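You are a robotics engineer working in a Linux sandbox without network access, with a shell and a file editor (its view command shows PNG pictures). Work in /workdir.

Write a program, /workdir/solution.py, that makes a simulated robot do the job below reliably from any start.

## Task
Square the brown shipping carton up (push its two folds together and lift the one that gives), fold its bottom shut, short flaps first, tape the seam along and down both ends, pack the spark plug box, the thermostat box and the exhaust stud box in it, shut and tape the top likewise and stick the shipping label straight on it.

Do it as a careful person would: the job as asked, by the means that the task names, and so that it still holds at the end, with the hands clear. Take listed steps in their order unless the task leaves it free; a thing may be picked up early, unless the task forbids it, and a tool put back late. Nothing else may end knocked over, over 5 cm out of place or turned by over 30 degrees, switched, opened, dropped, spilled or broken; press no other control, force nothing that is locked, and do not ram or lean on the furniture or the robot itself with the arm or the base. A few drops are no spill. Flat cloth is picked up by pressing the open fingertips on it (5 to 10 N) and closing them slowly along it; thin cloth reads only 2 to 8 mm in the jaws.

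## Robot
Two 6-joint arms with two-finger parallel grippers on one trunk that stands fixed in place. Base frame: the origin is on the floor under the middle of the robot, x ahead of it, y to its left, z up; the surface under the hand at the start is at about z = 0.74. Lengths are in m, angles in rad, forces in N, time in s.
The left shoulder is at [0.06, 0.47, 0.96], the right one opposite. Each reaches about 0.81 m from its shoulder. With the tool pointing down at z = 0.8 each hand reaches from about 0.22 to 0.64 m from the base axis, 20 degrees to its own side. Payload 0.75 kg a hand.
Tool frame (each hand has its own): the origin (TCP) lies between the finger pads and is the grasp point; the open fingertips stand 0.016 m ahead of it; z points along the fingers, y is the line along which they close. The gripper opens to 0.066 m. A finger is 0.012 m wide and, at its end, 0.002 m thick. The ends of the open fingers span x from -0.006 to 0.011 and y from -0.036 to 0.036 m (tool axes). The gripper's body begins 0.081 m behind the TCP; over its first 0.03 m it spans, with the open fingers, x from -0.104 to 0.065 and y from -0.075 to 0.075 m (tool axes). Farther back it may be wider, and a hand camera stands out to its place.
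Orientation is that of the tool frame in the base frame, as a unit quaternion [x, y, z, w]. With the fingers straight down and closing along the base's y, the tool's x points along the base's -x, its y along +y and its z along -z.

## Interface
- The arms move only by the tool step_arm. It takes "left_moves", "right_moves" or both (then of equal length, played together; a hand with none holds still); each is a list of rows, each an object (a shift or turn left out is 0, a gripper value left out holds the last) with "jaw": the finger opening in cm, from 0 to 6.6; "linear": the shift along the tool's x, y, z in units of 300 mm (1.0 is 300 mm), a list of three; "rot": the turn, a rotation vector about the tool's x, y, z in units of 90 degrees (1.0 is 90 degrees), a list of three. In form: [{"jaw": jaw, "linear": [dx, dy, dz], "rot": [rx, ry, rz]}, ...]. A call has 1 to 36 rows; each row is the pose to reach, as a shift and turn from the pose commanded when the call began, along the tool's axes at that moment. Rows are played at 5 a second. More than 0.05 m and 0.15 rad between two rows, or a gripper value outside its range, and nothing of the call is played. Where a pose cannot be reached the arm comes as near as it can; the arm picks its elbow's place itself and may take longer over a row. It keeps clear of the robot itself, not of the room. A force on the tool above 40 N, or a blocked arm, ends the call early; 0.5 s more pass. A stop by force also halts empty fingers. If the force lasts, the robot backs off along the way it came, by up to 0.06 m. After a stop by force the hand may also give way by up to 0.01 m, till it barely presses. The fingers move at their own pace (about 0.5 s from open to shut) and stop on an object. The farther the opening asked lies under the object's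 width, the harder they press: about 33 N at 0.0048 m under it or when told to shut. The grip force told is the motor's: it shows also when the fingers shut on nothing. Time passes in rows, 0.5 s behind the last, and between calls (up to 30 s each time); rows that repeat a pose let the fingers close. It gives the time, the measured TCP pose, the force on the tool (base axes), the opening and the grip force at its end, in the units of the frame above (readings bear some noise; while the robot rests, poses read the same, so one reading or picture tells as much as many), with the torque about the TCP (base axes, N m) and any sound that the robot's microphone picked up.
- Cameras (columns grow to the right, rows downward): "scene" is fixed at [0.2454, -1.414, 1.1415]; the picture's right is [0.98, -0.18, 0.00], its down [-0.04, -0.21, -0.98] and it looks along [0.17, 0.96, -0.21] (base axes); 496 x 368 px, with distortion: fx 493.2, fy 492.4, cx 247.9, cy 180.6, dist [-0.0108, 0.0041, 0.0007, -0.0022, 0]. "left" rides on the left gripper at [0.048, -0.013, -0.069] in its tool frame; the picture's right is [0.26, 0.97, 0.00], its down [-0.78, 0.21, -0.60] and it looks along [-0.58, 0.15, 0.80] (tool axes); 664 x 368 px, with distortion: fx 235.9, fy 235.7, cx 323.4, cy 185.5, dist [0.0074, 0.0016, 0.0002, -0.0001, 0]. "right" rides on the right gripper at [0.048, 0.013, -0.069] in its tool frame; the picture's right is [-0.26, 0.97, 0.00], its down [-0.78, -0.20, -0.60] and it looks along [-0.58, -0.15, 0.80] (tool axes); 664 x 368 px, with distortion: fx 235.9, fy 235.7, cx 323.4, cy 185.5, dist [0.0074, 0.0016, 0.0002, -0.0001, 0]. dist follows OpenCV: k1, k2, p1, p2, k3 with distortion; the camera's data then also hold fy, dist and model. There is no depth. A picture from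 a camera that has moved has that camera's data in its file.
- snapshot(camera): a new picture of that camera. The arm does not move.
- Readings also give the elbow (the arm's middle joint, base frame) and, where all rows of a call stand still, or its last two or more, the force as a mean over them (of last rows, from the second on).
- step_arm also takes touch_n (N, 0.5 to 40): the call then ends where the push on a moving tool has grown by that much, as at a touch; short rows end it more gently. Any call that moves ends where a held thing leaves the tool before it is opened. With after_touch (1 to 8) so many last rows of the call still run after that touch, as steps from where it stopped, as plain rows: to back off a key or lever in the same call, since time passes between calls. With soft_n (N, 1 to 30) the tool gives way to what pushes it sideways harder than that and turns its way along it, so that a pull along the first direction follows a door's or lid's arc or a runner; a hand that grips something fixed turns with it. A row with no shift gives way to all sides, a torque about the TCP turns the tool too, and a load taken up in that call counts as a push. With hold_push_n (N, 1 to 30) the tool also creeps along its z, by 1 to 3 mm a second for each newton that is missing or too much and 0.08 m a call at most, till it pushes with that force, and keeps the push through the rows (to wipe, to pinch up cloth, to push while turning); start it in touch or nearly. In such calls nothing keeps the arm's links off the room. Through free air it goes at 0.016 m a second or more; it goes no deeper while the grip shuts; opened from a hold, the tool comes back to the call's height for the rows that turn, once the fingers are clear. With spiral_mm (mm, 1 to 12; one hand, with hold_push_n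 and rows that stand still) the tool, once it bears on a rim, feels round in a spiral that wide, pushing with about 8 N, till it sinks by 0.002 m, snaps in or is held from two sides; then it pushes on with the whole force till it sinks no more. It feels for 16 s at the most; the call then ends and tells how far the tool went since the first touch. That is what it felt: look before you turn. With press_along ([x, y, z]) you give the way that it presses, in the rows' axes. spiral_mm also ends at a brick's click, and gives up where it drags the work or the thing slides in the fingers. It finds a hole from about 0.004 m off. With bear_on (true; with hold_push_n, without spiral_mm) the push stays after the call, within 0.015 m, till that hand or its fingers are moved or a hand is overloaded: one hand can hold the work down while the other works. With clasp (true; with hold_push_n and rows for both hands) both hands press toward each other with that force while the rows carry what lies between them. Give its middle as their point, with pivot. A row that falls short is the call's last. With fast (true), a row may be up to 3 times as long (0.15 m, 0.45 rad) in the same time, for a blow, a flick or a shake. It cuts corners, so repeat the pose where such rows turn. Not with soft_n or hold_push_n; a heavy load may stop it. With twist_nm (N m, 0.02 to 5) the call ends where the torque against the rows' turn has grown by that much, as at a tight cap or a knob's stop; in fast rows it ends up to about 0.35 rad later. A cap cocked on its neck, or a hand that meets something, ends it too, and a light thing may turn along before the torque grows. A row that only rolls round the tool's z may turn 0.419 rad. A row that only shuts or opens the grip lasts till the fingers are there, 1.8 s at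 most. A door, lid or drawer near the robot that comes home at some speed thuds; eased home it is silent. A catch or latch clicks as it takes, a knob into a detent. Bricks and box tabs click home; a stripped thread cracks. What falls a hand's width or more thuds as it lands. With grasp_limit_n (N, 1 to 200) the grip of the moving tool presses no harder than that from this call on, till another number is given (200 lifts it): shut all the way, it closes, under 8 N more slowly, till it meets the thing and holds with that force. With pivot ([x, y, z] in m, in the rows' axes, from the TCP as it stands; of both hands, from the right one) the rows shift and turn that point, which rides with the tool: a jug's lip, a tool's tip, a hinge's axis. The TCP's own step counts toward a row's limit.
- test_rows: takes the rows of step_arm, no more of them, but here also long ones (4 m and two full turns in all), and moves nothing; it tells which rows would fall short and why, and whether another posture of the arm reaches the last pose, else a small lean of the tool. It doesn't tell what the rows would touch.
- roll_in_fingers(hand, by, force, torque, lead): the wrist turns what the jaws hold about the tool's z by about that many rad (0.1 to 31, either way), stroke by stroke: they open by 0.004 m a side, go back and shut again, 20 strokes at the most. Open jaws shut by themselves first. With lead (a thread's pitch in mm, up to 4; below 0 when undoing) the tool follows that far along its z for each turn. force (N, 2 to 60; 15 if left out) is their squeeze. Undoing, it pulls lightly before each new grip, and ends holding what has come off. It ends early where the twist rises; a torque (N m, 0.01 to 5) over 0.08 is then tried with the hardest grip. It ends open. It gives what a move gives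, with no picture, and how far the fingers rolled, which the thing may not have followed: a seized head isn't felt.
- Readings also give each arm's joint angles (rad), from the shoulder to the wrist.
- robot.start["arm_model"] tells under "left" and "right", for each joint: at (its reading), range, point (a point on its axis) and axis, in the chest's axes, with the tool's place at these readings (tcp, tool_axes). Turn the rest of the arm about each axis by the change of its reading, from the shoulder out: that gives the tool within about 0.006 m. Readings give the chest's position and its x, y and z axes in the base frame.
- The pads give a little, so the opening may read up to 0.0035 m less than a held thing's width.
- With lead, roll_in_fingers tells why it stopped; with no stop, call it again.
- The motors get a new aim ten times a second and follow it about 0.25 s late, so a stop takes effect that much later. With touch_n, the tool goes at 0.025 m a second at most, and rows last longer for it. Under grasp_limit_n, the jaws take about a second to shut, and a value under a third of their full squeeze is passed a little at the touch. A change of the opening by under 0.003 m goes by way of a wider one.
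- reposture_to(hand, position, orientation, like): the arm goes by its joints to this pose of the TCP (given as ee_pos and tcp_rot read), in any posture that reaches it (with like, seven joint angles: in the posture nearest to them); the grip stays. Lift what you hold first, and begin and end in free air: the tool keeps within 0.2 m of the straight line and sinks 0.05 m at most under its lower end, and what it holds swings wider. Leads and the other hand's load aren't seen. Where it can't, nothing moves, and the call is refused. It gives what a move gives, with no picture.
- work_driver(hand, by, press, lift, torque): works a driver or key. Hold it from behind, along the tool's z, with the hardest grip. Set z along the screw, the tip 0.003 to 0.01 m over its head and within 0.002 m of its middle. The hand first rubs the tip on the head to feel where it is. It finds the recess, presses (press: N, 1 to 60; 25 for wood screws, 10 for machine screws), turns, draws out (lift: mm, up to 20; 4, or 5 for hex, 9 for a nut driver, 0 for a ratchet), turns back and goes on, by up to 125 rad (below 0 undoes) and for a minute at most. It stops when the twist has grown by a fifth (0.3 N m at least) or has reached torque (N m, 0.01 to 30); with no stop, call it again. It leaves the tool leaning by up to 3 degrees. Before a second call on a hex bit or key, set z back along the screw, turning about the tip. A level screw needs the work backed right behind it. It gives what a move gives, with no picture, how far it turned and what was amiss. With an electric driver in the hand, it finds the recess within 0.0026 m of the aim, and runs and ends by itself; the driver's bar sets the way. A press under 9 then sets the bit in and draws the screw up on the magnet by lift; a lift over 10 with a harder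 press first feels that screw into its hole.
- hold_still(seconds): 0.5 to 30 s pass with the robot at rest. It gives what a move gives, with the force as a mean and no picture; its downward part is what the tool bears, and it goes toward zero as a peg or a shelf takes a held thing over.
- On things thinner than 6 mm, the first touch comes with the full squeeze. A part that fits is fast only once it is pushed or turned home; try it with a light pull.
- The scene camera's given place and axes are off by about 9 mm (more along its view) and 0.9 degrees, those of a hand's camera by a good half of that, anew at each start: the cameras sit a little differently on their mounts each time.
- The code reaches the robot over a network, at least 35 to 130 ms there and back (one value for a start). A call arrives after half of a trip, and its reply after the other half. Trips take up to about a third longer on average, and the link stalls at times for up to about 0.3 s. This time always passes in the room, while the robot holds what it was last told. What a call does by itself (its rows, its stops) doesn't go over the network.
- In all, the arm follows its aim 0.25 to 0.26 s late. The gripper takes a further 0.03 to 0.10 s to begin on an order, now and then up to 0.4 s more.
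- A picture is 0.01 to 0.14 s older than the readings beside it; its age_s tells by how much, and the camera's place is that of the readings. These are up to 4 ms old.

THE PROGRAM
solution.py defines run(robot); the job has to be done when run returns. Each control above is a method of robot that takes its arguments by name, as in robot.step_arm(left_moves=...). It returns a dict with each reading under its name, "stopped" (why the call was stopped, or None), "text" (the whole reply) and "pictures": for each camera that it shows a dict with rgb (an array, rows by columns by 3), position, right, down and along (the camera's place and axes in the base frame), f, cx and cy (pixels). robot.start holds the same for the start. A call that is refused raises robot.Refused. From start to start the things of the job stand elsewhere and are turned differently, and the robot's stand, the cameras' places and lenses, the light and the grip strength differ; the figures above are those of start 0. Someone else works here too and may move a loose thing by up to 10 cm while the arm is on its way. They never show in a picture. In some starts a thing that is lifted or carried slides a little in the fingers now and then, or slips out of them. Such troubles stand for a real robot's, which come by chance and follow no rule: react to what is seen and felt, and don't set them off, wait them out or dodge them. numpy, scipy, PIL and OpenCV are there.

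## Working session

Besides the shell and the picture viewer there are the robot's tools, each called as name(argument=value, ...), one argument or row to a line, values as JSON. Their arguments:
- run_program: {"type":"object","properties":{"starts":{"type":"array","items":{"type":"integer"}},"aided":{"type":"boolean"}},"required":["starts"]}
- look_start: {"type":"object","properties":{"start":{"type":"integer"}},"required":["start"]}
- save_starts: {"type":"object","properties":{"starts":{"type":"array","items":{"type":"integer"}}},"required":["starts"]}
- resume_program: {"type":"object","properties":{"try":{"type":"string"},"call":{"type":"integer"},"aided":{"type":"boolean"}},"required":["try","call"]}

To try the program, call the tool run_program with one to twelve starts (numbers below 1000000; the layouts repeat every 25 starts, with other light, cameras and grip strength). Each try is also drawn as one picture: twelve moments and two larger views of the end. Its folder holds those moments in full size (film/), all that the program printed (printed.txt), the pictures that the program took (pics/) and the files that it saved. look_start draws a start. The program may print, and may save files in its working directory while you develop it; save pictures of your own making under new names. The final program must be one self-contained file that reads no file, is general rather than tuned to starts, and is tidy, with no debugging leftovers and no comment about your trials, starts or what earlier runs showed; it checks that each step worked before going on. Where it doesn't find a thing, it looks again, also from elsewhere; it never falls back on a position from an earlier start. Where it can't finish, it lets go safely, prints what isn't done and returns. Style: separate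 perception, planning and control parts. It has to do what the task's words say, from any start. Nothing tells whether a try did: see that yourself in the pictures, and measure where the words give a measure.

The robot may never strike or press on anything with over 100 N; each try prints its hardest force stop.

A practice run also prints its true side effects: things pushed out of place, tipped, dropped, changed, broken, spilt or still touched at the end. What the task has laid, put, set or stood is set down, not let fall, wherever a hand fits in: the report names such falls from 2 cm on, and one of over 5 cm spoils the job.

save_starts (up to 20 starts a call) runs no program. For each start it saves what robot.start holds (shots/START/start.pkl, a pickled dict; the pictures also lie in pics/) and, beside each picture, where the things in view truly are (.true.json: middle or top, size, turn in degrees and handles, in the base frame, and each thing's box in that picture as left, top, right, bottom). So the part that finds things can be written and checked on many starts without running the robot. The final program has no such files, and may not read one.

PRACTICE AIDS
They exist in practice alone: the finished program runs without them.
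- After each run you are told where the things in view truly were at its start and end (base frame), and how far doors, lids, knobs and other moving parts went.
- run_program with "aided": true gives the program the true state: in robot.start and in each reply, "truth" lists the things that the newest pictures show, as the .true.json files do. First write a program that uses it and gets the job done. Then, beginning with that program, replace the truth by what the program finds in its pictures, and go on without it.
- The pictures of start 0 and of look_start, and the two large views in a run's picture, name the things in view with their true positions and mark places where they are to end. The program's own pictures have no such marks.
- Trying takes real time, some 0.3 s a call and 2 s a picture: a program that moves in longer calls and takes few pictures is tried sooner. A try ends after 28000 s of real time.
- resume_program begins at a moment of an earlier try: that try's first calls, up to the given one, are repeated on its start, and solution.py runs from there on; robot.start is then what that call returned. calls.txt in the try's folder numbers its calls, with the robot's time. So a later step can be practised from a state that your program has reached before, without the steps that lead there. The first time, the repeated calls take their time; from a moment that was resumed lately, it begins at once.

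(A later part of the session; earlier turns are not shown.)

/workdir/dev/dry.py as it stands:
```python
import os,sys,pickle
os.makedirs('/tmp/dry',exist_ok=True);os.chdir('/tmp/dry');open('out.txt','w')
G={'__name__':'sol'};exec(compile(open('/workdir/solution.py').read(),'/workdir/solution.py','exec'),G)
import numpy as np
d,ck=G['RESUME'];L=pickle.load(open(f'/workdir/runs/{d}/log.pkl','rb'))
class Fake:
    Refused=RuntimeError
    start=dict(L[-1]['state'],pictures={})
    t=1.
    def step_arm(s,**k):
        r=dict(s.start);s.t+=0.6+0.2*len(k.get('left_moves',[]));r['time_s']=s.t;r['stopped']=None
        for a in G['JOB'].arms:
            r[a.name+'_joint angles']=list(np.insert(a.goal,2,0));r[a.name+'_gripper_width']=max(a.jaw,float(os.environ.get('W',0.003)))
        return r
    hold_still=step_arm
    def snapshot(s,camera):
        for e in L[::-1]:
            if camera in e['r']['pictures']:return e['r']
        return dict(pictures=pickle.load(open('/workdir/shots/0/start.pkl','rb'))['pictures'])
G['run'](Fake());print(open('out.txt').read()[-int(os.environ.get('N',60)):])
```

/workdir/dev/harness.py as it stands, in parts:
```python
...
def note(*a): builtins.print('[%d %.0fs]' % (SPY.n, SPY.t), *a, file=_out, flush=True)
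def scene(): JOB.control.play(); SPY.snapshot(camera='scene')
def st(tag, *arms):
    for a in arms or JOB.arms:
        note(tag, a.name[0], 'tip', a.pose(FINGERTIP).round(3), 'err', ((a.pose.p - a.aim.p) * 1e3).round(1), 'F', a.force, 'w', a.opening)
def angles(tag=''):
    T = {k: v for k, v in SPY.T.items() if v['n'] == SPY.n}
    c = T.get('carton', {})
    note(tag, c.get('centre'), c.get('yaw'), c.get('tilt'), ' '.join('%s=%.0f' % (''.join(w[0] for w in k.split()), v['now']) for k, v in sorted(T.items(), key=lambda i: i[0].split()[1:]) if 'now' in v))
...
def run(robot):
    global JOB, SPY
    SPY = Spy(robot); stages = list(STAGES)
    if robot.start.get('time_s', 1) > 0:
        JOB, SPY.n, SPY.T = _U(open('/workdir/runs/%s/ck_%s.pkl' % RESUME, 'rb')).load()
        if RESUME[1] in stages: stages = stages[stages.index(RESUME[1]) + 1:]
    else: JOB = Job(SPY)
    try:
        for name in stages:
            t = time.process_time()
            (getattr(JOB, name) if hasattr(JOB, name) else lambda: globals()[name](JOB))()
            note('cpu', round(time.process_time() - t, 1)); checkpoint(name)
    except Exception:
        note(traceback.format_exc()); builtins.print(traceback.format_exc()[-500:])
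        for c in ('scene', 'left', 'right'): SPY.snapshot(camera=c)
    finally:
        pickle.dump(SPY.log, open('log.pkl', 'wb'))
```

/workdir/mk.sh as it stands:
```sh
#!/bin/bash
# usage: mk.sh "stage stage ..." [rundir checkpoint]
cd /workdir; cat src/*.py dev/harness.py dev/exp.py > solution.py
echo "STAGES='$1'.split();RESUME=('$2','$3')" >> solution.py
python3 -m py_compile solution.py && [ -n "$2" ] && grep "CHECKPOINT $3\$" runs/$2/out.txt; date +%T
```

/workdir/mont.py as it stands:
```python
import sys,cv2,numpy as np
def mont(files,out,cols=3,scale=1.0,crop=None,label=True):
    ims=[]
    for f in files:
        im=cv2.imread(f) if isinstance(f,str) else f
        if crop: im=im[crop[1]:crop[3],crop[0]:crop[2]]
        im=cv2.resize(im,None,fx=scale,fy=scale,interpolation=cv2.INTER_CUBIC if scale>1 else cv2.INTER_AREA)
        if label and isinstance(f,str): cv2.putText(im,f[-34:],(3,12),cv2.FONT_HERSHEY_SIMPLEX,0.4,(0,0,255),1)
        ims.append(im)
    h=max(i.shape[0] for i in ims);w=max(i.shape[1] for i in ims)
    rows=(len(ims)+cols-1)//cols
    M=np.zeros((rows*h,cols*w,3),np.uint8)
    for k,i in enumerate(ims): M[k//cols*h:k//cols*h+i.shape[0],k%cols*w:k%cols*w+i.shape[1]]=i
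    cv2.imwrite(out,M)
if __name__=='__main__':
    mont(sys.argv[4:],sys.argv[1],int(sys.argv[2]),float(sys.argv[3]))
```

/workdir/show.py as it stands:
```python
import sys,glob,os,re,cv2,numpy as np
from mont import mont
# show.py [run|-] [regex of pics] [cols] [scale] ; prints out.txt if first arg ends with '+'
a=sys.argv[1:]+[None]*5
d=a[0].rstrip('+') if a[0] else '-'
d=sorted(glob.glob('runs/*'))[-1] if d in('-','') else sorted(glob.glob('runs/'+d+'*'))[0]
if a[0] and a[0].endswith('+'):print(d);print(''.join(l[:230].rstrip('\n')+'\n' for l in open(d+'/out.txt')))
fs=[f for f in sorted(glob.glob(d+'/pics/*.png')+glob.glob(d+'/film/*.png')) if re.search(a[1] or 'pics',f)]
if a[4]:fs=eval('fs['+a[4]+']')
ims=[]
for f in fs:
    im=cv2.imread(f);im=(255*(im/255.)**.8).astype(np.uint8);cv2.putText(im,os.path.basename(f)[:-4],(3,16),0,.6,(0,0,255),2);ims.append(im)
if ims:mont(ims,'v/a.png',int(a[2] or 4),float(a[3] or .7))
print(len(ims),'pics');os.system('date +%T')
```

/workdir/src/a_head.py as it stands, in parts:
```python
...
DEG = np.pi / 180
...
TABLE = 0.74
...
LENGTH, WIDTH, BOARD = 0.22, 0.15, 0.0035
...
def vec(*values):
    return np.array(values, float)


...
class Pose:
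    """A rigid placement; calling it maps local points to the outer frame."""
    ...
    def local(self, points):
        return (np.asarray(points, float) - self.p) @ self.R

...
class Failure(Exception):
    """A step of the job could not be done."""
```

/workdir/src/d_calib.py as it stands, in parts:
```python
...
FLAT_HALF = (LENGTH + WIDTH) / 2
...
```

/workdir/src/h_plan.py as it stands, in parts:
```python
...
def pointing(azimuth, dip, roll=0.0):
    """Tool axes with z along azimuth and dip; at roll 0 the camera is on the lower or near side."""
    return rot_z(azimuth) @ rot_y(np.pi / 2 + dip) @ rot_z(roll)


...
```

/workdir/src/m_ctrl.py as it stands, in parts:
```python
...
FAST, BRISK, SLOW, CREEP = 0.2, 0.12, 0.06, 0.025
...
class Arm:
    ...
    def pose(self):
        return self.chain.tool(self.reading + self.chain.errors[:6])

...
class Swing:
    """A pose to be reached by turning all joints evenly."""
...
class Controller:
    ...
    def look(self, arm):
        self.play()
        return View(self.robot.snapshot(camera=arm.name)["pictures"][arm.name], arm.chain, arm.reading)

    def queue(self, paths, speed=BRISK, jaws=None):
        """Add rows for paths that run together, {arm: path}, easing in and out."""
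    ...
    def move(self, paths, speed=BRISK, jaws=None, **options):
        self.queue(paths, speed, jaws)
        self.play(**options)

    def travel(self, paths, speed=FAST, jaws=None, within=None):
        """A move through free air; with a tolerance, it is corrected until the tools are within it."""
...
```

```bash
cd /workdir && python3 show.py -+ pics 4 0.7
```

```text
21:51:28
runs/008_start14
[36 69s] above l tip [0.342 0.014 0.758] err [-0.2 -2.3  1.7] F [-2.1  2.8  5.7] w 0.0601
[36 69s] above r tip [ 0.467 -0.364  0.75 ] err [-1.1  0.4 -0.8] F [ 9.5  0.6 -6.7] w 0.0601
[37 70s] down l tip [0.341 0.016 0.745] err [-1.3 -0.6  1. ] F [-6.1  9.1 10.4] w 0.0601
[37 70s] down r tip [ 0.468 -0.364  0.742] err [ 0.1  0.6 -1.1] F [ 1.7 -0.4  5.1] w 0.0601
[38 72s] touch l tip [0.348 0.007 0.746] err [1.1 4.1 1.4] F [-11.3  20.8  15.9] w 0.0601
[38 72s] touch r tip [ 0.465 -0.355  0.742] err [ 1.8 -5.  -1.2] F [16.3 -4.  -6.5] w 0.0601
[41 72s]  [0.38, -0.102, 0.742] -72.0 0 lbf=0 bbf=0 rbf=-0 ltf=0 btf=0 rtf=-0 lw=2 bw=178 rw=2
[42 74s] arc 12 l tip [0.348 0.006 0.745] err [1.3 3.9 0.9] F [-9.8 17.8 14.5] w 0.0601
[42 74s] arc 12 r tip [ 0.465 -0.355  0.765] err [ 2.7 -9.  -3.3] F [-0.6 -5.7 -8.7] w 0.0601
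[43 74s]  [0.38, -0.102, 0.749] -72.0 4 lbf=0 bbf=0 rbf=-0 ltf=0 btf=0 rtf=-0 lw=2 bw=178 rw=2
[44 77s] arc 30 l tip [0.348 0.006 0.746] err [1.5 3.6 1.1] F [-10.6  20.4  16.9] w 0.0601
[44 77s] arc 30 r tip [ 0.463 -0.35   0.801] err [  6.6 -21.6  -3.2] F [  1.8 -14.7  -4.9] w 0.0601
[45 77s]  [0.38, -0.102, 0.76] -72.0 9 lbf=0 fbf=0 rbf=-0 ltf=0 ftf=0 rtf=-0 lw=2 bw=178 rw=2
[46 79s] !! stopped in row 9 (right hand) the force on the tool passed its limit at 40 N (the readings are from after the stop); the commanded pose is now the measured one
[46 79s] Traceback (most recent call last):
  File "solution.py", line 940, in run
    (getattr(JOB, name) if hasattr(JOB, name) else lambda: globals()[name](JOB))()
    ~~~~~~~~~~~~~~~~~~~~~~~~~~~~~~~~~~~~~~~~~~~~~~~~~~~~~~~~~~~~~~~~~~~~~~~~~~~~^^
  File "solution.py", line 940, in <lambda>
    (getattr(JOB, name) if hasattr(JOB, name) else lambda: globals()[name](JOB))()
                                                           ~~~~~~~~~~~~~~~^^^^^
  File "solution.py", line 965, in sq2
    c.move({R:lambda s:arc(a+s*(b-a))},SLOW);st('arc %.0f'%(b/DEG));scene();angles()
    ~~~~~~^^^^^^^^^^^^^^^^^^^^^^^^^^^^^^^^^^
  File "solution.py", line 827, in move
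    self.play(**options)
    ~~~~~~~~~^^^^^^^^^^^
  File "solution.py", line 823, in play
    raise Blocked(trouble)
<run_path>.Blocked: stopped in row 9 (right hand): the force on the tool passed its limit at 40 N (the readings are from after the stop); the commanded pose is now the measured one


8 pics
```

View /workdir/v/a.png

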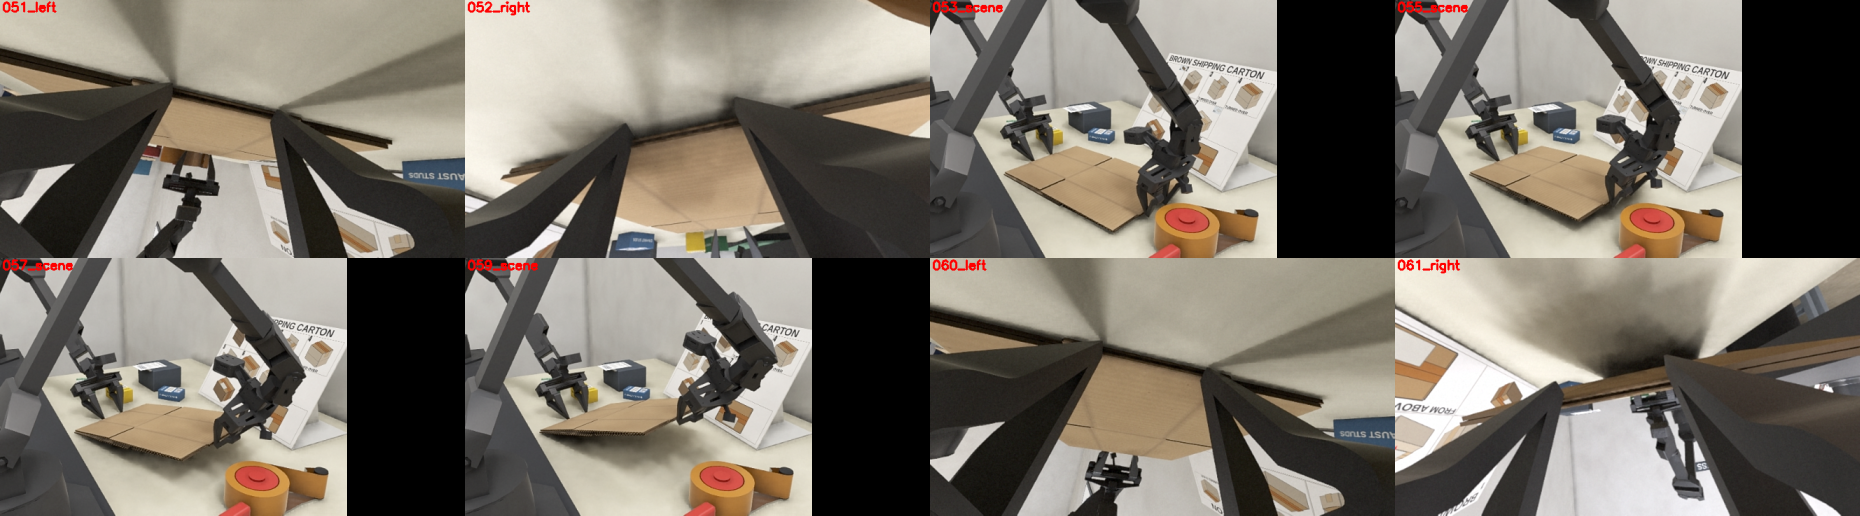

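```bash
cd /workdir && python3 - <<'EOF'
import cv2,numpy as np
from mont import mont
ims=[]
for f in ['051_left','052_right','060_left','061_right']:
    im=cv2.imread(f'runs/008_start14/pics/{f}.png')[70:250,130:580]
    im=(255*(im/255.)**.5).astype(np.uint8);ims.append(cv2.resize(im,None,fx=2,fy=2,interpolation=cv2.INTER_CUBIC))
mont(ims,'v/a.png',2,1)
EOF
```

```text
(no output)
```

View /workdir/v/a.png

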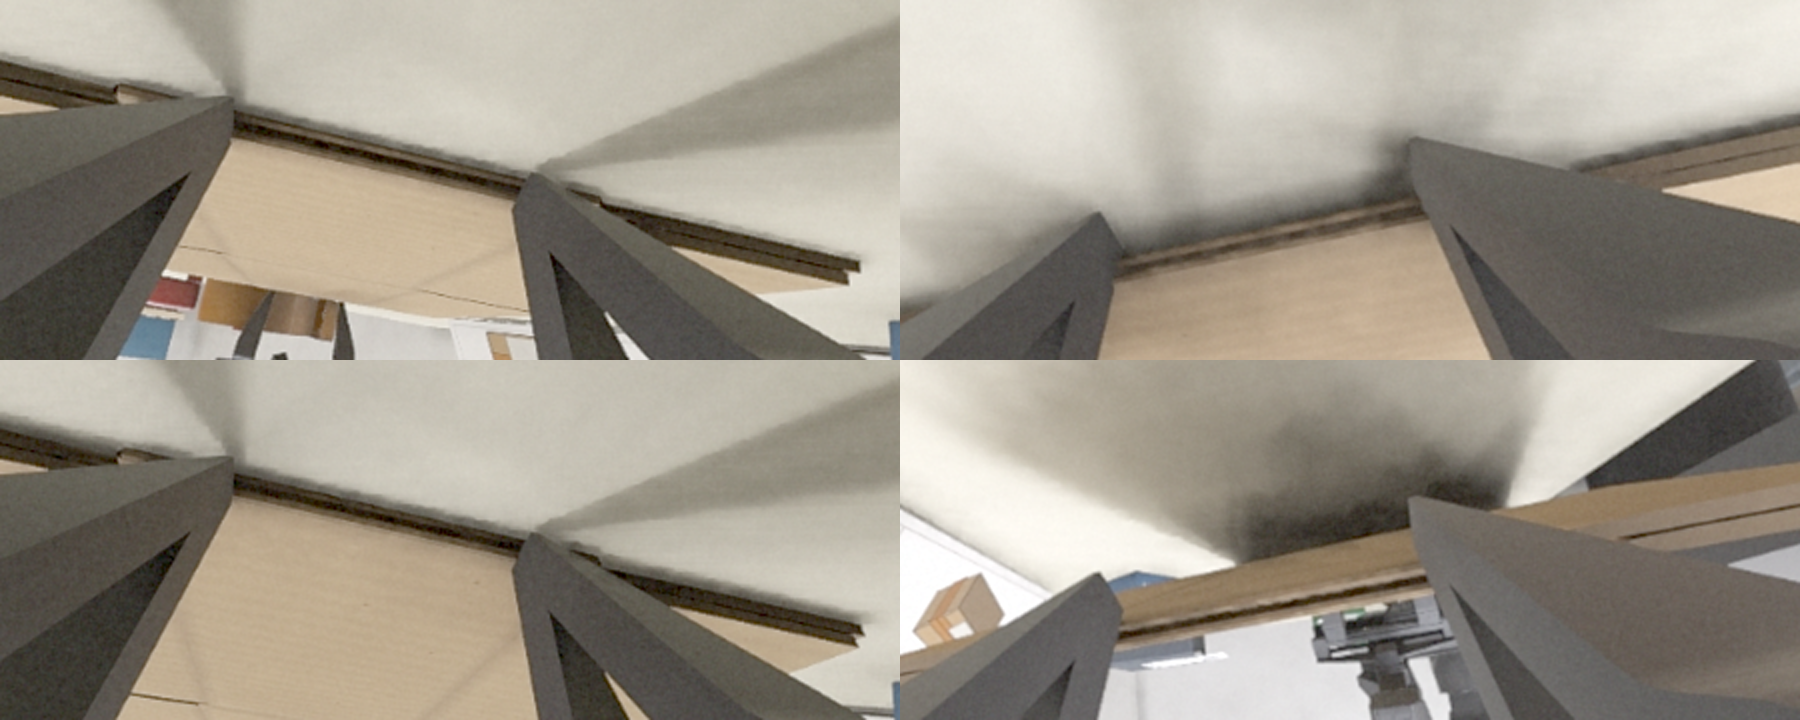

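```bash
cd /workdir && cat > dev/exp.py <<'EOF'
def wall():
    return SPY.T['right wall']['now'] if SPY.T['right wall']['n']>=SPY.T['left wall']['n'] else SPY.T['left wall']['now']
def sq3(J):
    c=J.control;L,R=J.arms;C=J.calibration.carton;az=C.yaw
    def right(p,dip=68):
        RR=pointing(az+np.pi,dip*DEG);return Pose(C(p)-RR@vec(-.001,0,.016),RR)
    def left(p,dip=66):
        RL=pointing(az,dip*DEG);return Pose(C(p)-RL@vec(-.001,0,.016),RL)
    H=FLAT_HALF
    c.travel({L:Swing(left((-H-.05,0,.1))),R:Swing(right((H+.012,0,.12),74))},jaws={L:0.06,R:0.06})
    c.travel({L:left((-H-.05,0,.015)),R:right((H+.012,0,.015),74)},BRISK,within=.0015)
    c.queue({R:right((H+.012,0,.006),74)},CREEP)
    c.move({R:right((H-.035,0,.006),74)},SLOW);angles('shifted');st('s',R)
    b=SPY.T['back wall']['centre'];C=Pose((b[0],b[1],TABLE),C.R)@Pose((-.075,0,0))
    note('contact',C.local(R.pose((-.001,0,.016))))
    for zl,dl,zr in ((.003,68,.0087),(.003,68,.0070),(.003,68,.0105),(.0045,60,.0087)):
        c.travel({L:left((-H-.012,0,.015),dl),R:right((H+.012,0,.015))},SLOW)
        c.travel({R:right((H+.008,0,zr))},CREEP,within=.0007)
        c.move({L:left((-H-.008,0,zl),dl)},CREEP)
        try:
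            for d in (0,2,4,6,8,10,12):
                c.move({L:left((-H-.002+d*1e-3,0,zl),dl),R:right((H+.002-d*1e-3,0,zr+max(0,d-3)*.0005))},CREEP)
                note(zl,zr,d,[(C.local(a.pose((-.001,0,.016)))*1e3).round(1) for a in J.arms],[(a.force@C.R).round() for a in J.arms],wall(),SPY.T['back wall']['centre'][2],SPY.T['carton']['centre'][2])
                if d==4 and zr==.0087:c.look(L);c.look(R)
                if wall()>4:break
        except Blocked:pass
        if wall()>4:break
    J.C=C;scene();angles()
EOF
sed -i "s/builtins.print(traceback.format_exc()\[-500:\])/builtins.print(traceback.format_exc()[-150:])/; s/note(traceback.format_exc());/note(''.join(l+'\\\\n' for l in traceback.format_exc().split('\\\\n') if l.strip(' ~^')));/" dev/harness.py
./mk.sh "calibrate sq3" 006_start14 calibrate; N=300 python3 dev/dry.py
```

```text
[31 56s] CHECKPOINT calibrate
21:57:50
ck sq3 81
0045 0.0087 12 [array([-175. ,   -0. ,    4.5]), array([175. ,  -0. ,  13.2])] [array([-12.,  -4.,   5.]), array([ -6., -15.,  -1.])] 2.0 0.751 0.742
[80 54s] !! text taken
[80 54s]  None None None lbf=0 fbf=0 rbf=-0 ltf=0 ftf=0 btf=0 rtf=-0 lw=2 bw=178 rw=2
[80 54s] cpu 0.5
[81 55s] CHECKPOINT sq3
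```

resume_program(
  try="006_start14",
  call=31,
  aided=true,
)

```text
start 14: the program ran to its end; ended at 121 s after 63 calls; force stops 1, the hardest at 40 N; side effects: pc carton is still touched; picture: runs/009_start14/film.png
truly, at the start (base frame, m): brown shipping carton middle [0.38, -0.102, 0.742], turned -72.0 degrees; spark plug box middle [0.412, 0.134, 0.76], turned -172.0 degrees; brown shipping carton inside top [0.338, -0.117, 0.818], turned -72.0 degrees; thermostat box middle [0.337, 0.244, 0.76], turned -13.0 degrees; exhaust stud box middle [0.561, 0.061, 0.755], turned 36.0 degrees; shipping label middle [0.55, 0.197, 0.815], turned -88.0 degrees; brown shipping carton left wall middle [0.369, -0.069, 0.748], turned to 2.0 degrees (shut 90.0, open 0.0); brown shipping carton left bottom flap middle [0.288, -0.096, 0.748], turned to 0.0 degrees (shut 90.0, open 0.0); brown shipping carton front bottom flap middle [0.296, -0.131, 0.742], turned to 0.0 degrees (shut 90.0, open 0.0); brown shipping carton left top flap middle [0.449, -0.042, 0.748], turned to 0.0 degrees (shut 90.0, open 0.0); brown shipping carton front top flap middle [0.464, -0.074, 0.742], turned to 0.0 degrees (shut 90.0, open 0.0); brown shipping carton back wall middle [0.427, -0.245, 0.751], turned to 178.0 degrees (shut 90.0, open 0.0); brown shipping carton back bottom flap middle [0.343, -0.273, 0.751], turned to 0.0 degrees (shut 90.0, open 0.0); brown shipping carton back top flap middle [0.512, -0.216, 0.751], turned to 0.0 degrees (shut 90.0, open 0.0); brown shipping carton right wall middle [0.439, -0.278, 0.744], turned to 2.0 degrees (shut 90.0, open 0.0); brown shipping carton right bottom flap middle [0.358, -0.305, 0.744], turned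 to -0.0 degrees (shut 90.0, open 0.0)
truly, at the end (base frame, m): brown shipping carton middle [0.375, -0.075, 0.746], turned -72.0 degrees; spark plug box middle [0.412, 0.134, 0.76], turned -172.0 degrees; brown shipping carton inside top [0.334, -0.091, 0.822], turned -72.0 degrees; thermostat box middle [0.337, 0.244, 0.76], turned -13.0 degrees; exhaust stud box middle [0.561, 0.061, 0.755], turned 36.0 degrees; shipping label middle [0.55, 0.197, 0.815], turned -88.0 degrees; brown shipping carton right wall middle [0.434, -0.25, 0.742], turned to 2.0 degrees (shut 90.0, open 0.0); brown shipping carton left wall middle [0.364, -0.042, 0.753], turned to 2.0 degrees (shut 90.0, open 0.0); brown shipping carton back wall middle [0.423, -0.217, 0.749], turned to 178.0 degrees (shut 90.0, open 0.0); brown shipping carton right bottom flap middle [0.353, -0.277, 0.742], turned to 0.1 degrees (shut 90.0, open 0.0); brown shipping carton right top flap middle [0.514, -0.223, 0.742], turned to 0.0 degrees (shut 90.0, open 0.0); brown shipping carton left bottom flap middle [0.284, -0.068, 0.753], turned to 0.0 degrees (shut 90.0, open 0.0); brown shipping carton left top flap middle [0.445, -0.015, 0.753], turned to 0.0 degrees (shut 90.0, open 0.0); brown shipping carton back bottom flap middle [0.339, -0.245, 0.749], turned to 0.0 degrees (shut 90.0, open 0.0); brown shipping carton back top flap middle [0.507, -0.189, 0.749], turned to 0.0 degrees (shut 90.0, open 0.0); brown shipping carton front bottom flap middle [0.291, -0.103, 0.746], turned to 0.1 degrees (shut 90.0, open 0.0)
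truly, parts that move: brown shipping carton left wall turns from 90 (shut) to 0 (open) degrees: 2 at the start, 2 to 4 on the way, 2 at the end; brown shipping carton left bottom flap turns from 90 (shut) to 0 (open) degrees: 0 at the start, 0 to 0 on the way, 0 at the end; brown shipping carton front bottom flap turns from 90 (shut) to 0 (open) degrees: 0 at the start, 0 to 0.1 on the way, 0.1 at the end; brown shipping carton left top flap turns from 90 (shut) to 0 (open) degrees: 0 at the start, 0 to 0 on the way, 0 at the end; brown shipping carton front top flap turns from 90 (shut) to 0 (open) degrees: 0 at the start, 0 to 0 on the way, 0 at the end; brown shipping carton back wall turns from 90 (shut) to 0 (open) degrees: 178 at the start, 176 to 178 on the way, 178 at the end; brown shipping carton back bottom flap turns from 90 (shut) to 0 (open) degrees: 0 at the start, 0 to 0 on the way, 0 at the end; brown shipping carton back top flap turns from 90 (shut) to 0 (open) degrees: 0 at the start, 0 to 0 on the way, 0 at the end
ck sq3 94
```

```bash
cd /workdir && python3 show.py -+ pics 3 0.9 | sed 's/array//g'
```

```text
22:00:11
runs/009_start14
[38 71s] shifted [0.369, -0.067, 0.742] -72.0 0 lbf=0 fbf=0 bbf=0 rbf=-0 ltf=0 btf=0 rtf=-0 lw=2 bw=178 rw=2
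[38 71s] s r tip [ 0.454 -0.321  0.744] err [ 0.5 -0.9 -0.5] F [16.6  2.3 -8. ] w 0.0601
[38 71s] contact [0.1895 0.0018 0.0055]
[45 79s] 0.003 0.0087 0 [([-188.8,    1.4,    5.2]), ([188.1,   0.1,   7.7])] [([-19.,  -4.,  12.]), ([ 3., 14., -7.])] 2.0 0.751 0.742
[46 80s] 0.003 0.0087 2 [([-186. ,    2.6,    5.8]), ([188.5,  -1.4,   7. ])] [([-21.,  -4.,  11.]), ([ 3.,  7., -9.])] 2.0 0.751 0.742
[47 80s] 0.003 0.0087 4 [([-185.6,    1.4,    5.4]), ([189.2,  -0.4,   8.4])] [([-23.,  -5.,  12.]), ([  8.,  10., -10.])] 2.0 0.751 0.742
[50 81s] 0.003 0.0087 6 [([-184.4,    2.1,    5.1]), ([190.1,   0.8,  10.1])] [([-26.,  -5.,  14.]), ([ 9., 14., -9.])] 2.0 0.752 0.743
[51 82s] 0.003 0.0087 8 [([-183.7,    2.1,    5.3]), ([190.4,   1.3,  10.9])] [([-28.,  -6.,  15.]), ([12., 12., -9.])] 2.0 0.753 0.743
[52 83s] 0.003 0.0087 10 [([-182.9,    2.4,    5.1]), ([191.3,   1.4,  11.8])] [([-31.,  -6.,  16.]), ([ 13.,  14., -10.])] 3.6 0.755 0.742
[53 84s] !! stopped in row 1 (left hand) the force on the tool passed its limit at 40 N (the readings are from after the stop); the commanded pose is now the measured one
[60 91s] 0.003 0.007 0 [([-188.3,   -1.5,    4.8]), ([188.2,   1.9,   9.7])] [([-18.,  -4.,   9.]), ([ 3., 11., -7.])] 2.0 0.751 0.742
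[61 92s] 0.003 0.007 2 [([-186.3,   -0.8,    5.4]), ([187.8,   2.8,   9.5])] [([-19.,  -5.,   8.]), ([ 4., 12., -7.])] 2.0 0.751 0.742
[62 93s] 0.003 0.007 4 [([-185.7,   -0.6,    5.6]), ([188.5,   3.6,   9.6])] [([-22.,  -5.,  11.]), ([ 7., 13., -7.])] 2.0 0.751 0.742
[63 94s] 0.003 0.007 6 [([-184.9,   -0.3,    5.5]), ([189. ,   2.7,   9.4])] [([-25.,  -6.,  13.]), ([ 9., 16., -9.])] 2.0 0.751 0.742
[64 94s] 0.003 0.007 8 [([-184.4,   -0.1,    5. ]), ([189.8,   3.2,  10.8])] [([-28.,  -7.,  16.]), ([12., 15., -9.])] 2.0 0.751 0.742
[65 95s] 0.003 0.007 10 [([-183.4,    0.6,    5. ]), ([191.3,   3.5,  10.9])] [([-33.,  -6.,  18.]), ([13., 15., -9.])] 2.0 0.751 0.742
[66 96s] 0.003 0.007 12 [([-180.2,    1.2,    5.2]), ([185.7,   4.6,  15.2])] [([-21.,  -3.,  10.]), ([ 9., 14., -4.])] 2.0 0.751 0.742
[71 102s] 0.003 0.0105 0 [([-187.5,    0.2,    5.6]), ([188. ,   0.5,  10.7])] [([-15.,  -5.,   6.]), ([ 3., 10., -6.])] 2.0 0.75 0.745
[72 103s] 0.003 0.0105 2 [([-186.2,    0.3,    5.3]), ([186.4,  -0.8,  10.4])] [([-17.,  -4.,   9.]), ([ 2.,  6., -8.])] 2.0 0.75 0.745
[73 104s] 0.003 0.0105 4 [([-185.1,    0.8,    5.3]), ([184.4,  -0.5,  11.3])] [([-17.,  -5.,   8.]), ([ 2.,  8., -9.])] 2.0 0.75 0.745
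[74 104s] 0.003 0.0105 6 [([-182.7,    0.7,    4.8]), ([182.8,   0.2,  12.9])] [([-19.,  -4.,   9.]), ([ 2., 11., -9.])] 2.0 0.75 0.745
[75 105s] 0.003 0.0105 8 [([-179. ,    1.5,    5.7]), ([179.9,   0. ,  12.9])] [([-16.,  -5.,   7.]), ([  1.,  11., -10.])] 2.0 0.75 0.745
[76 106s] 0.003 0.0105 10 [([-177.4,    0.9,    5.1]), ([178.7,   1. ,  15. ])] [([-15.,  -5.,   6.]), ([  2.,  15., -10.])] 2.0 0.75 0.745
[77 107s] 0.003 0.0105 12 [([-174.9,    0.8,    5.2]), ([175.7,   0.3,  15.4])] [([-15.,  -5.,   7.]), ([  2.,  13., -10.])] 2.0 0.75 0.743
[84 115s] 0.0045 0.0087 0 [([-188.8,    0.1,    6.3]), ([186.9,   1.2,  10.1])] [([-14.,  -5.,   7.]), ([ 4.,  9., -3.])] 2.0 0.749 0.746
[85 116s] 0.0045 0.0087 2 [([-186.1,    0.1,    7.4]), ([184.2,   1.4,  10. ])] [([-15.,  -4.,   9.]), ([ 3., 13., -7.])] 2.0 0.749 0.746
[86 116s] 0.0045 0.0087 4 [([-183.7,    0.7,    6.6]), ([182.4,   1.6,  10.5])] [([-14.,  -4.,   7.]), ([ 2., 12., -8.])] 2.0 0.749 0.746
[89 117s] 0.0045 0.0087 6 [([-183. ,    0.8,    6.5]), ([181.6,   1.6,  10.5])] [([-15.,  -4.,   8.]), ([ 3., 13., -8.])] 2.0 0.75 0.746
[90 118s] 0.0045 0.0087 8 [([-180.5,    0.5,    6.3]), ([178.6,   1.3,  11.8])] [([-12.,  -3.,   7.]), ([ 3., 16., -9.])] 2.0 0.749 0.746
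[91 119s] 0.0045 0.0087 10 [([-177.9,    0.6,    7. ]), ([176.5,   0.6,  11.8])] [([-13.,  -5.,   7.]), ([ 4., 15., -9.])] 2.0 0.749 0.746
[92 120s] 0.0045 0.0087 12 [([-176.4,    0.4,    7.2]), ([174.4,   0.8,  13.3])] [([-13.,  -3.,   6.]), ([ 2., 15., -8.])] 2.0 0.749 0.746
[93 120s]  [0.375, -0.074, 0.746] -72.0 2 lbf=0 fbf=0 bbf=0 rbf=0 ltf=0 btf=0 rtf=0 lw=2 bw=178 rw=2
[93 120s] cpu 0.7
[94 121s] CHECKPOINT sq3

5 pics
```

View /workdir/v/a.png

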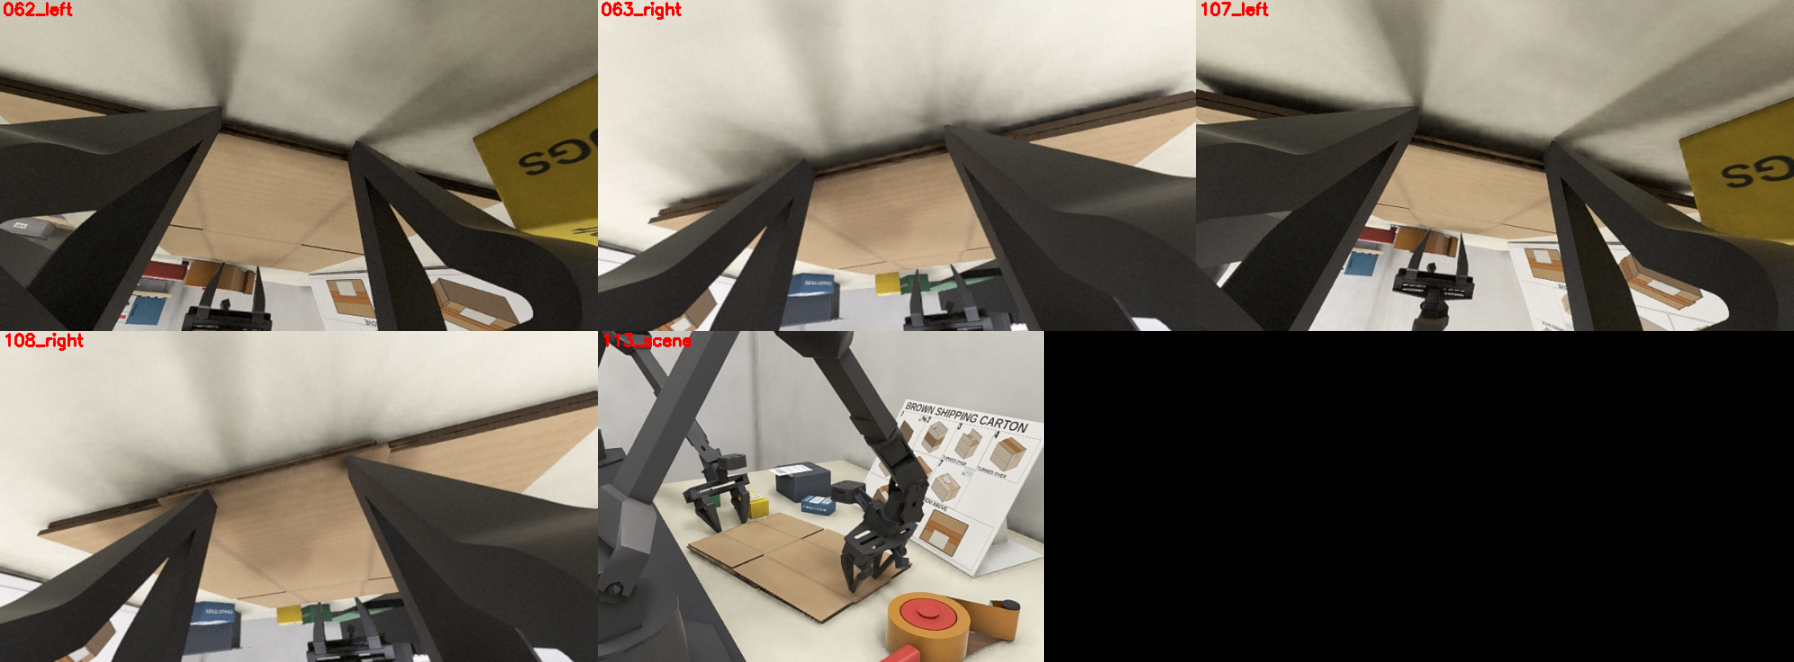

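```bash
cd /workdir && cat > dev/exp.py <<'EOF'
def wall():
    return SPY.T['right wall']['now'] if SPY.T['right wall']['n']>=SPY.T['left wall']['n'] else SPY.T['left wall']['now']
def sq4(J):
    c=J.control;L,R=J.arms;C=J.calibration.carton;az=C.yaw;K=vec(-.001,0,.016)
    def right(p,dip=62):
        RR=pointing(az+np.pi,dip*DEG);return Pose(C(p)-RR@K,RR)
    def left(p,dip=64):
        RL=pointing(az,dip*DEG);return Pose(C(p)-RL@K,RL)
    def rep(t):note(t,[(C.local(a.pose(K))*1e3).round(1) for a in J.arms],[(a.force@C.R).round() for a in J.arms],'dip',[round(np.arcsin(-a.pose.R[2,2])/DEG) for a in J.arms],wall(),SPY.T['back wall']['centre'][2],SPY.T['carton']['centre'][2])
    H=FLAT_HALF
    c.travel({L:Swing(left((-H-.06,0,.1))),R:Swing(right((H+.012,0,.12),74))},jaws={L:0.06,R:0.06})
    c.travel({R:right((H+.012,0,.015),74)},BRISK,within=.0015)
    c.queue({R:right((H+.012,0,.006),74)},CREEP)
    c.move({R:right((H-.04,0,.006),74)},SLOW)
    b=SPY.T['back wall']['centre'];C=Pose((b[0],b[1],TABLE),C.R)@Pose((-.075,0,0));J.C=C
    c.travel({L:left((-H-.012,0,.015)),R:right((H+.014,0,.015))},BRISK,within=.001)
    c.move({L:left((-H-.010,0,.001)),R:right((H+.014,0,.001))},CREEP);rep('table')
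    zl,zr=[C.local(a.pose(K))[2] for a in J.arms];zr+=.003
    c.move({L:left((-H-.002,0,zl-.0005))},CREEP)
    c.travel({R:right((H+.007,0,zr))},CREEP,within=.0007);rep('ready')
    c.move({R:right((H-.004,0,zr))},CREEP);rep('touch');c.look(L);c.look(R)
    for d,z in ((10,2),(15,5),(20,8),(25,10)):
        c.move({R:right((H-d*1e-3,0,zr+z*1e-3))},CREEP);rep(d)
        if wall()>4:break
    if wall()<=4:raise Failure('shut')
    piv=vec(FLAT_HALF-WIDTH,0,BOARD)
    def arc(a):
        return right(piv+WIDTH*vec(np.cos(a),0,np.sin(a))+vec(np.interp(a/DEG,[6,30,60,90],[-d*1e-3,-.008,-.003,0]),0,np.interp(a/DEG,[6,30,60],[-.001,-.003,-.008])),np.interp(a/DEG,[6,60],[62,45]))
    A=vec(6,12,20,30,45,60,75,90)*DEG
    for a,b in zip(A,A[1:]):
        c.move({R:lambda s:arc(a+s*(b-a)),L:left((-H-.002,0,zl+np.interp(b/DEG,[6,45],[-.0005,.002])),np.interp(b/DEG,[6,45],[64,47]))},SLOW);rep('arc %.0f'%(b/DEG))
    scene()
    def back():
        for b in range(80,10,-10):
            c.move({R:lambda s:arc((b+10-10*s)*DEG)},SLOW);rep('back %d'%b)
            if wall()>b+8:return b
        return b
    b=back()
    scene();SPY.hold_still(seconds=5);angles()
    c.move({R:lambda s:arc((b+s*(90-b))*DEG)},SLOW);angles('again');SPY.hold_still(seconds=15);angles()
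    b=back()
    c.move({R:lambda s:arc((b+s*(90-b))*DEG)},SLOW);angles('again');c.look(L);c.look(R);scene()
EOF
./mk.sh "calibrate sq4" 006_start14 calibrate; N=300 python3 dev/dry.py
```

```text
[31 56s] CHECKPOINT calibrate
22:01:11
^^^^^
  File "/workdir/solution.py", line 971, in sq4
    if wall()<=4:raise Failure('shut')
                 ^^^^^^^^^^^^^^^^^^^^^
sol.Failure: shut

rkdir/solution.py", line 940, in <lambda>
    (getattr(JOB, name) if hasattr(JOB, name) else lambda: globals()[name](JOB))()
  File "/workdir/solution.py", line 971, in sq4
    if wall()<=4:raise Failure('shut')
sol.Failure: shut

[47 25s] !! text taken
[48 25s] !! text taken
[49 25s] !! text taken
```

resume_program(
  try="006_start14",
  call=31,
  aided=true,
)

```text
start 14: the program ran to its end; ended at 151 s after 54 calls; force stops 0; side effects: pc carton right is still touched; pc carton left is still touched; picture: runs/010_start14/film.png
truly, at the start (base frame, m): brown shipping carton middle [0.38, -0.102, 0.742], turned -72.0 degrees; spark plug box middle [0.412, 0.134, 0.76], turned -172.0 degrees; brown shipping carton inside top [0.338, -0.117, 0.818], turned -72.0 degrees; thermostat box middle [0.337, 0.244, 0.76], turned -13.0 degrees; exhaust stud box middle [0.561, 0.061, 0.755], turned 36.0 degrees; shipping label middle [0.55, 0.197, 0.815], turned -88.0 degrees; brown shipping carton left wall middle [0.369, -0.069, 0.748], turned to 2.0 degrees (shut 90.0, open 0.0); brown shipping carton left bottom flap middle [0.288, -0.096, 0.748], turned to 0.0 degrees (shut 90.0, open 0.0); brown shipping carton front bottom flap middle [0.296, -0.131, 0.742], turned to 0.0 degrees (shut 90.0, open 0.0); brown shipping carton left top flap middle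 [0.449, -0.042, 0.748], turned to 0.0 degrees (shut 90.0, open 0.0); brown shipping carton front top flap middle [0.464, -0.074, 0.742], turned to 0.0 degrees (shut 90.0, open 0.0); brown shipping carton back wall middle [0.427, -0.245, 0.751], turned to 178.0 degrees (shut 90.0, open 0.0); brown shipping carton back bottom flap middle [0.343, -0.273, 0.751], turned to 0.0 degrees (shut 90.0, open 0.0); brown shipping carton back top flap middle [0.512, -0.216, 0.751], turned to 0.0 degrees (shut 90.0, open 0.0); brown shipping carton right wall middle [0.439, -0.278, 0.744], turned to 2.0 degrees (shut 90.0, open 0.0); brown shipping carton right bottom flap middle [0.358, -0.305, 0.744], turned to -0.0 degrees (shut 90.0, open 0.0)
truly, at the end (base frame, m): brown shipping carton middle [0.365, -0.064, 0.745], turned -72.0 degrees; spark plug box middle [0.412, 0.134, 0.76], turned -172.0 degrees; brown shipping carton inside top [0.324, -0.081, 0.822], turned -72.0 degrees; brown shipping carton left wall middle [0.33, 0.042, 0.825], turned to 91.5 degrees (shut 90.0, open 0.0); brown shipping carton right wall middle [0.401, -0.171, 0.819], turned to 91.5 degrees (shut 90.0, open 0.0); brown shipping carton left bottom flap middle [0.25, 0.015, 0.825], turned to 0.0 degrees (shut 90.0, open 0.0); brown shipping carton left top flap middle [0.411, 0.068, 0.825], turned to 0.0 degrees (shut 90.0, open 0.0); brown shipping carton right top flap middle [0.481, -0.144, 0.818], turned to -0.0 degrees (shut 90.0, open 0.0); brown shipping carton back wall middle [0.366, -0.065, 0.899], turned to 88.5 degrees (shut 90.0, open 0.0); brown shipping carton right bottom flap middle [0.32, -0.197, 0.818], turned to -0.0 degrees (shut 90.0, open 0.0); brown shipping carton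 back top flap middle [0.45, -0.037, 0.899], turned to 0.0 degrees (shut 90.0, open 0.0); brown shipping carton front bottom flap middle [0.281, -0.092, 0.746], turned to 0.8 degrees (shut 90.0, open 0.0); brown shipping carton front top flap middle [0.45, -0.036, 0.745], turned to 0.0 degrees (shut 90.0, open 0.0); brown shipping carton back bottom flap middle [0.281, -0.093, 0.899], turned to 0.0 degrees (shut 90.0, open 0.0); label feeder middle [0.583, 0.198, 0.777], turned -88.0 degrees; red tape gun middle [0.404, -0.486, 0.769], turned 10.0 degrees
truly, parts that move: brown shipping carton left wall turns from 90 (shut) to 0 (open) degrees: 2 at the start, 2 to 91.6 on the way, 91.5 at the end; brown shipping carton left bottom flap turns from 90 (shut) to 0 (open) degrees: 0 at the start, 0 to 0 on the way, 0 at the end; brown shipping carton front bottom flap turns from 90 (shut) to 0 (open) degrees: 0 at the start, 0 to 0.8 on the way, 0.8 at the end; brown shipping carton left top flap turns from 90 (shut) to 0 (open) degrees: 0 at the start, 0 to 0 on the way, 0 at the end; brown shipping carton front top flap turns from 90 (shut) to 0 (open) degrees: 0 at the start, 0 to 0 on the way, 0 at the end; brown shipping carton back wall turns from 90 (shut) to 0 (open) degrees: 178 at the start, 88.4 to 178 on the way, 88.5 at the end; brown shipping carton back bottom flap turns from 90 (shut) to 0 (open) degrees: 0 at the start, 0 to 0 on the way, 0 at the end; brown shipping carton back top flap turns from 90 (shut) to 0 (open) degrees: 0 at the start, 0 to 0 on the way, 0 at the end
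ck sq4 85
```

```bash
cd /workdir && python3 show.py -+ pics 4 0.7 | sed 's/array//g'
```

```text
22:04:17
runs/010_start14
[43 77s] table [([-195.8,   -0.2,    5.7]), ([200.2,   2. ,   4.4])] [([-9., -2., 15.]), ([ -1., -14.,  14.])] dip [64, 62] 2.0 0.751 0.742
[48 82s] ready [([-190.5,    0.9,    5.9]), ([191.4,   1.8,   9.7])] [([-14.,  -3.,   8.]), ([ -3., -10.,   5.])] dip [65, 62] 2.0 0.751 0.742
[49 83s] touch [([-190.3,   -0.1,    5.9]), ([183.9,  -1.4,   6.1])] [([-13.,  -2.,  10.]), ([ 6., 13., -9.])] dip [65, 62] 2.0 0.751 0.742
[52 84s] 10 [([-189.9,    0. ,    6.2]), ([183.8,  -0.1,   8.7])] [([-13.,  -2.,   9.]), ([10., 16., -9.])] dip [65, 62] 2.0 0.752 0.743
[53 85s] 15 [([-189.9,    0. ,    6.2]), ([183. ,  -0.1,  11.6])] [([-13.,  -2.,  10.]), ([ 14.,  14., -10.])] dip [65, 63] 3.6 0.755 0.743
[54 86s] 20 [([-190.1,    1. ,    6.2]), ([183.8,   0.7,  14.2])] [([-14.,  -3.,  12.]), ([18., 15., -9.])] dip [65, 63] 4.5 0.757 0.742
[55 88s] arc 12 [([-189.5,    0. ,    5.6]), ([181.3,   1.1,  31.6])] [([-9.,  4., 12.]), ([10., -3., -8.])] dip [62, 61] 11.7 0.776 0.743
[56 90s] arc 20 [([-187.4,   -0. ,    6.7]), ([178.2,   1.7,  53. ])] [([-6.,  5.,  9.]), ([ 9.,  0., -7.])] dip [58, 59] 20.2 0.797 0.743
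[57 92s] arc 30 [([-186.1,   -1.3,    7.5]), ([168.8,   1.8,  76.5])] [([-5.,  1.,  6.]), ([ 6., -0., -8.])] dip [54, 55] 30.0 0.821 0.744
[58 95s] arc 45 [([-186.6,   -2. ,    8.3]), ([145.1,   2.3, 107.9])] [([-4.,  2.,  9.]), ([ 7.,  2., -4.])] dip [47, 51] 45.4 0.852 0.744
[59 97s] arc 60 [([-186.3,   -2.1,    8.6]), ([116.5,   1.8, 132.3])] [([-5.,  2.,  8.]), ([ 8., 11.,  0.])] dip [47, 45] 60.4 0.877 0.744
[60 98s] arc 75 [([-186.4,   -2.5,    7.8]), ([ 78.6,   2.1, 150.4])] [([-5.,  1., 10.]), ([ 6., -0.,  1.])] dip [47, 45] 76.9 0.894 0.745
[61 100s] arc 90 [([-186.7,   -1.5,    7.8]), ([ 40.9,   3.9, 157.4])] [([-5.,  1.,  8.]), ([  5., -11.,   3.])] dip [47, 45] 91.4 0.899 0.745
[63 102s] back 80 [([-186.5,   -1.5,    8. ]), ([ 64.7,   2.7, 153.2])] [([-5.,  2.,  8.]), ([ 2.,  6., 14.])] dip [47, 45] 82.5 0.897 0.745
[64 103s] back 70 [([-186.5,   -1.5,    8. ]), ([ 89.3,   2.8, 146.2])] [([-5.,  2.,  8.]), ([ 3.,  3., 14.])] dip [47, 45] 72.5 0.89 0.745
[65 105s] back 60 [([-186.5,   -1.5,    8. ]), ([115. ,   2.3, 133.1])] [([-6.,  2.,  9.]), ([  5., -11.,  12.])] dip [47, 45] 61.3 0.878 0.744
[66 106s] back 50 [([-186.5,   -1.5,    8. ]), ([134.2,   3. , 119.1])] [([-6.,  1.,  8.]), ([ 4., -9.,  9.])] dip [47, 48] 51.8 0.864 0.744
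[67 108s] back 40 [([-186.5,   -1.5,    8. ]), ([151.7,   2.9, 101. ])] [([-8.,  2., 10.]), ([  5., -10.,   9.])] dip [47, 51] 42.0 0.846 0.744
[68 109s] back 30 [([-186.5,   -1.5,    8. ]), ([167.2,   1.2,  78.7])] [([-8.,  1., 10.]), ([8., 5., 9.])] dip [47, 55] 31.7 0.824 0.744
[69 110s] back 20 [([-186.5,   -1.5,    8. ]), ([177.6,   1.1,  55. ])] [([-8.,  1., 10.]), ([13.,  2., 10.])] dip [47, 58] 21.6 0.8 0.744
[71 116s]  [0.365, -0.062, 0.744] -72.0 1 lbf=0 fbf=0 bbf=0 rbf=-0 ltf=0 btf=0 rtf=-0 lw=21 bw=159 rw=21
[72 120s] again [0.365, -0.064, 0.745] -72.0 2 lbf=0 fbf=0 rbf=-0 ltf=0 ftf=0 btf=0 rtf=-0 lw=92 bw=88 rw=92
[73 135s]  [0.367, -0.064, 0.745] -71.0 2 lbf=0 fbf=0 rbf=-0 ltf=0 ftf=0 btf=0 rtf=-0 lw=92 bw=88 rw=92
[74 137s] back 80 [([-187. ,   -2. ,    7.7]), ([ 63.5,   3.9, 154. ])] [([-8.,  1.,  9.]), ([ 1.,  3., 14.])] dip [47, 44] 83.1 0.897 0.745
[75 139s] back 70 [([-187. ,   -2. ,    7.7]), ([ 88.9,   3.9, 147. ])] [([-9.,  0.,  9.]), ([ 3.,  7., 15.])] dip [47, 45] 72.6 0.89 0.745
[76 140s] back 60 [([-187. ,   -2. ,    7.7]), ([114. ,   3.2, 134.2])] [([-8.,  1., 10.]), ([ 6.,  2., 14.])] dip [47, 45] 61.9 0.879 0.744
[77 142s] back 50 [([-186.8,   -3. ,    7.7]), ([134.9,   4. , 119. ])] [([-8., -0.,  8.]), ([ 6., -8., 11.])] dip [47, 48] 51.7 0.864 0.744
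[78 143s] back 40 [([-186.8,   -3. ,    7.7]), ([152.1,   3.5, 101.3])] [([-9.,  1.,  9.]), ([ 5., -7.,  8.])] dip [47, 52] 42.0 0.846 0.744
[79 144s] back 30 [([-186.8,   -3. ,    7.7]), ([168.1,   1.8,  77.4])] [([-8.,  2., 10.]), ([7., 0., 8.])] dip [47, 55] 31.0 0.822 0.744
[80 146s] back 20 [([-186.8,   -3. ,    7.7]), ([178.3,   2.1,  55.5])] [([-9.,  1.,  9.]), ([13.,  2.,  9.])] dip [47, 58] 21.5 0.8 0.744
[81 150s] again [0.365, -0.064, 0.745] -72.0 2 lbf=0 fbf=1 rbf=-0 ltf=0 ftf=0 btf=0 rtf=-0 lw=92 bw=88 rw=92
[84 150s] cpu 0.6
[85 151s] CHECKPOINT sq4

7 pics
```

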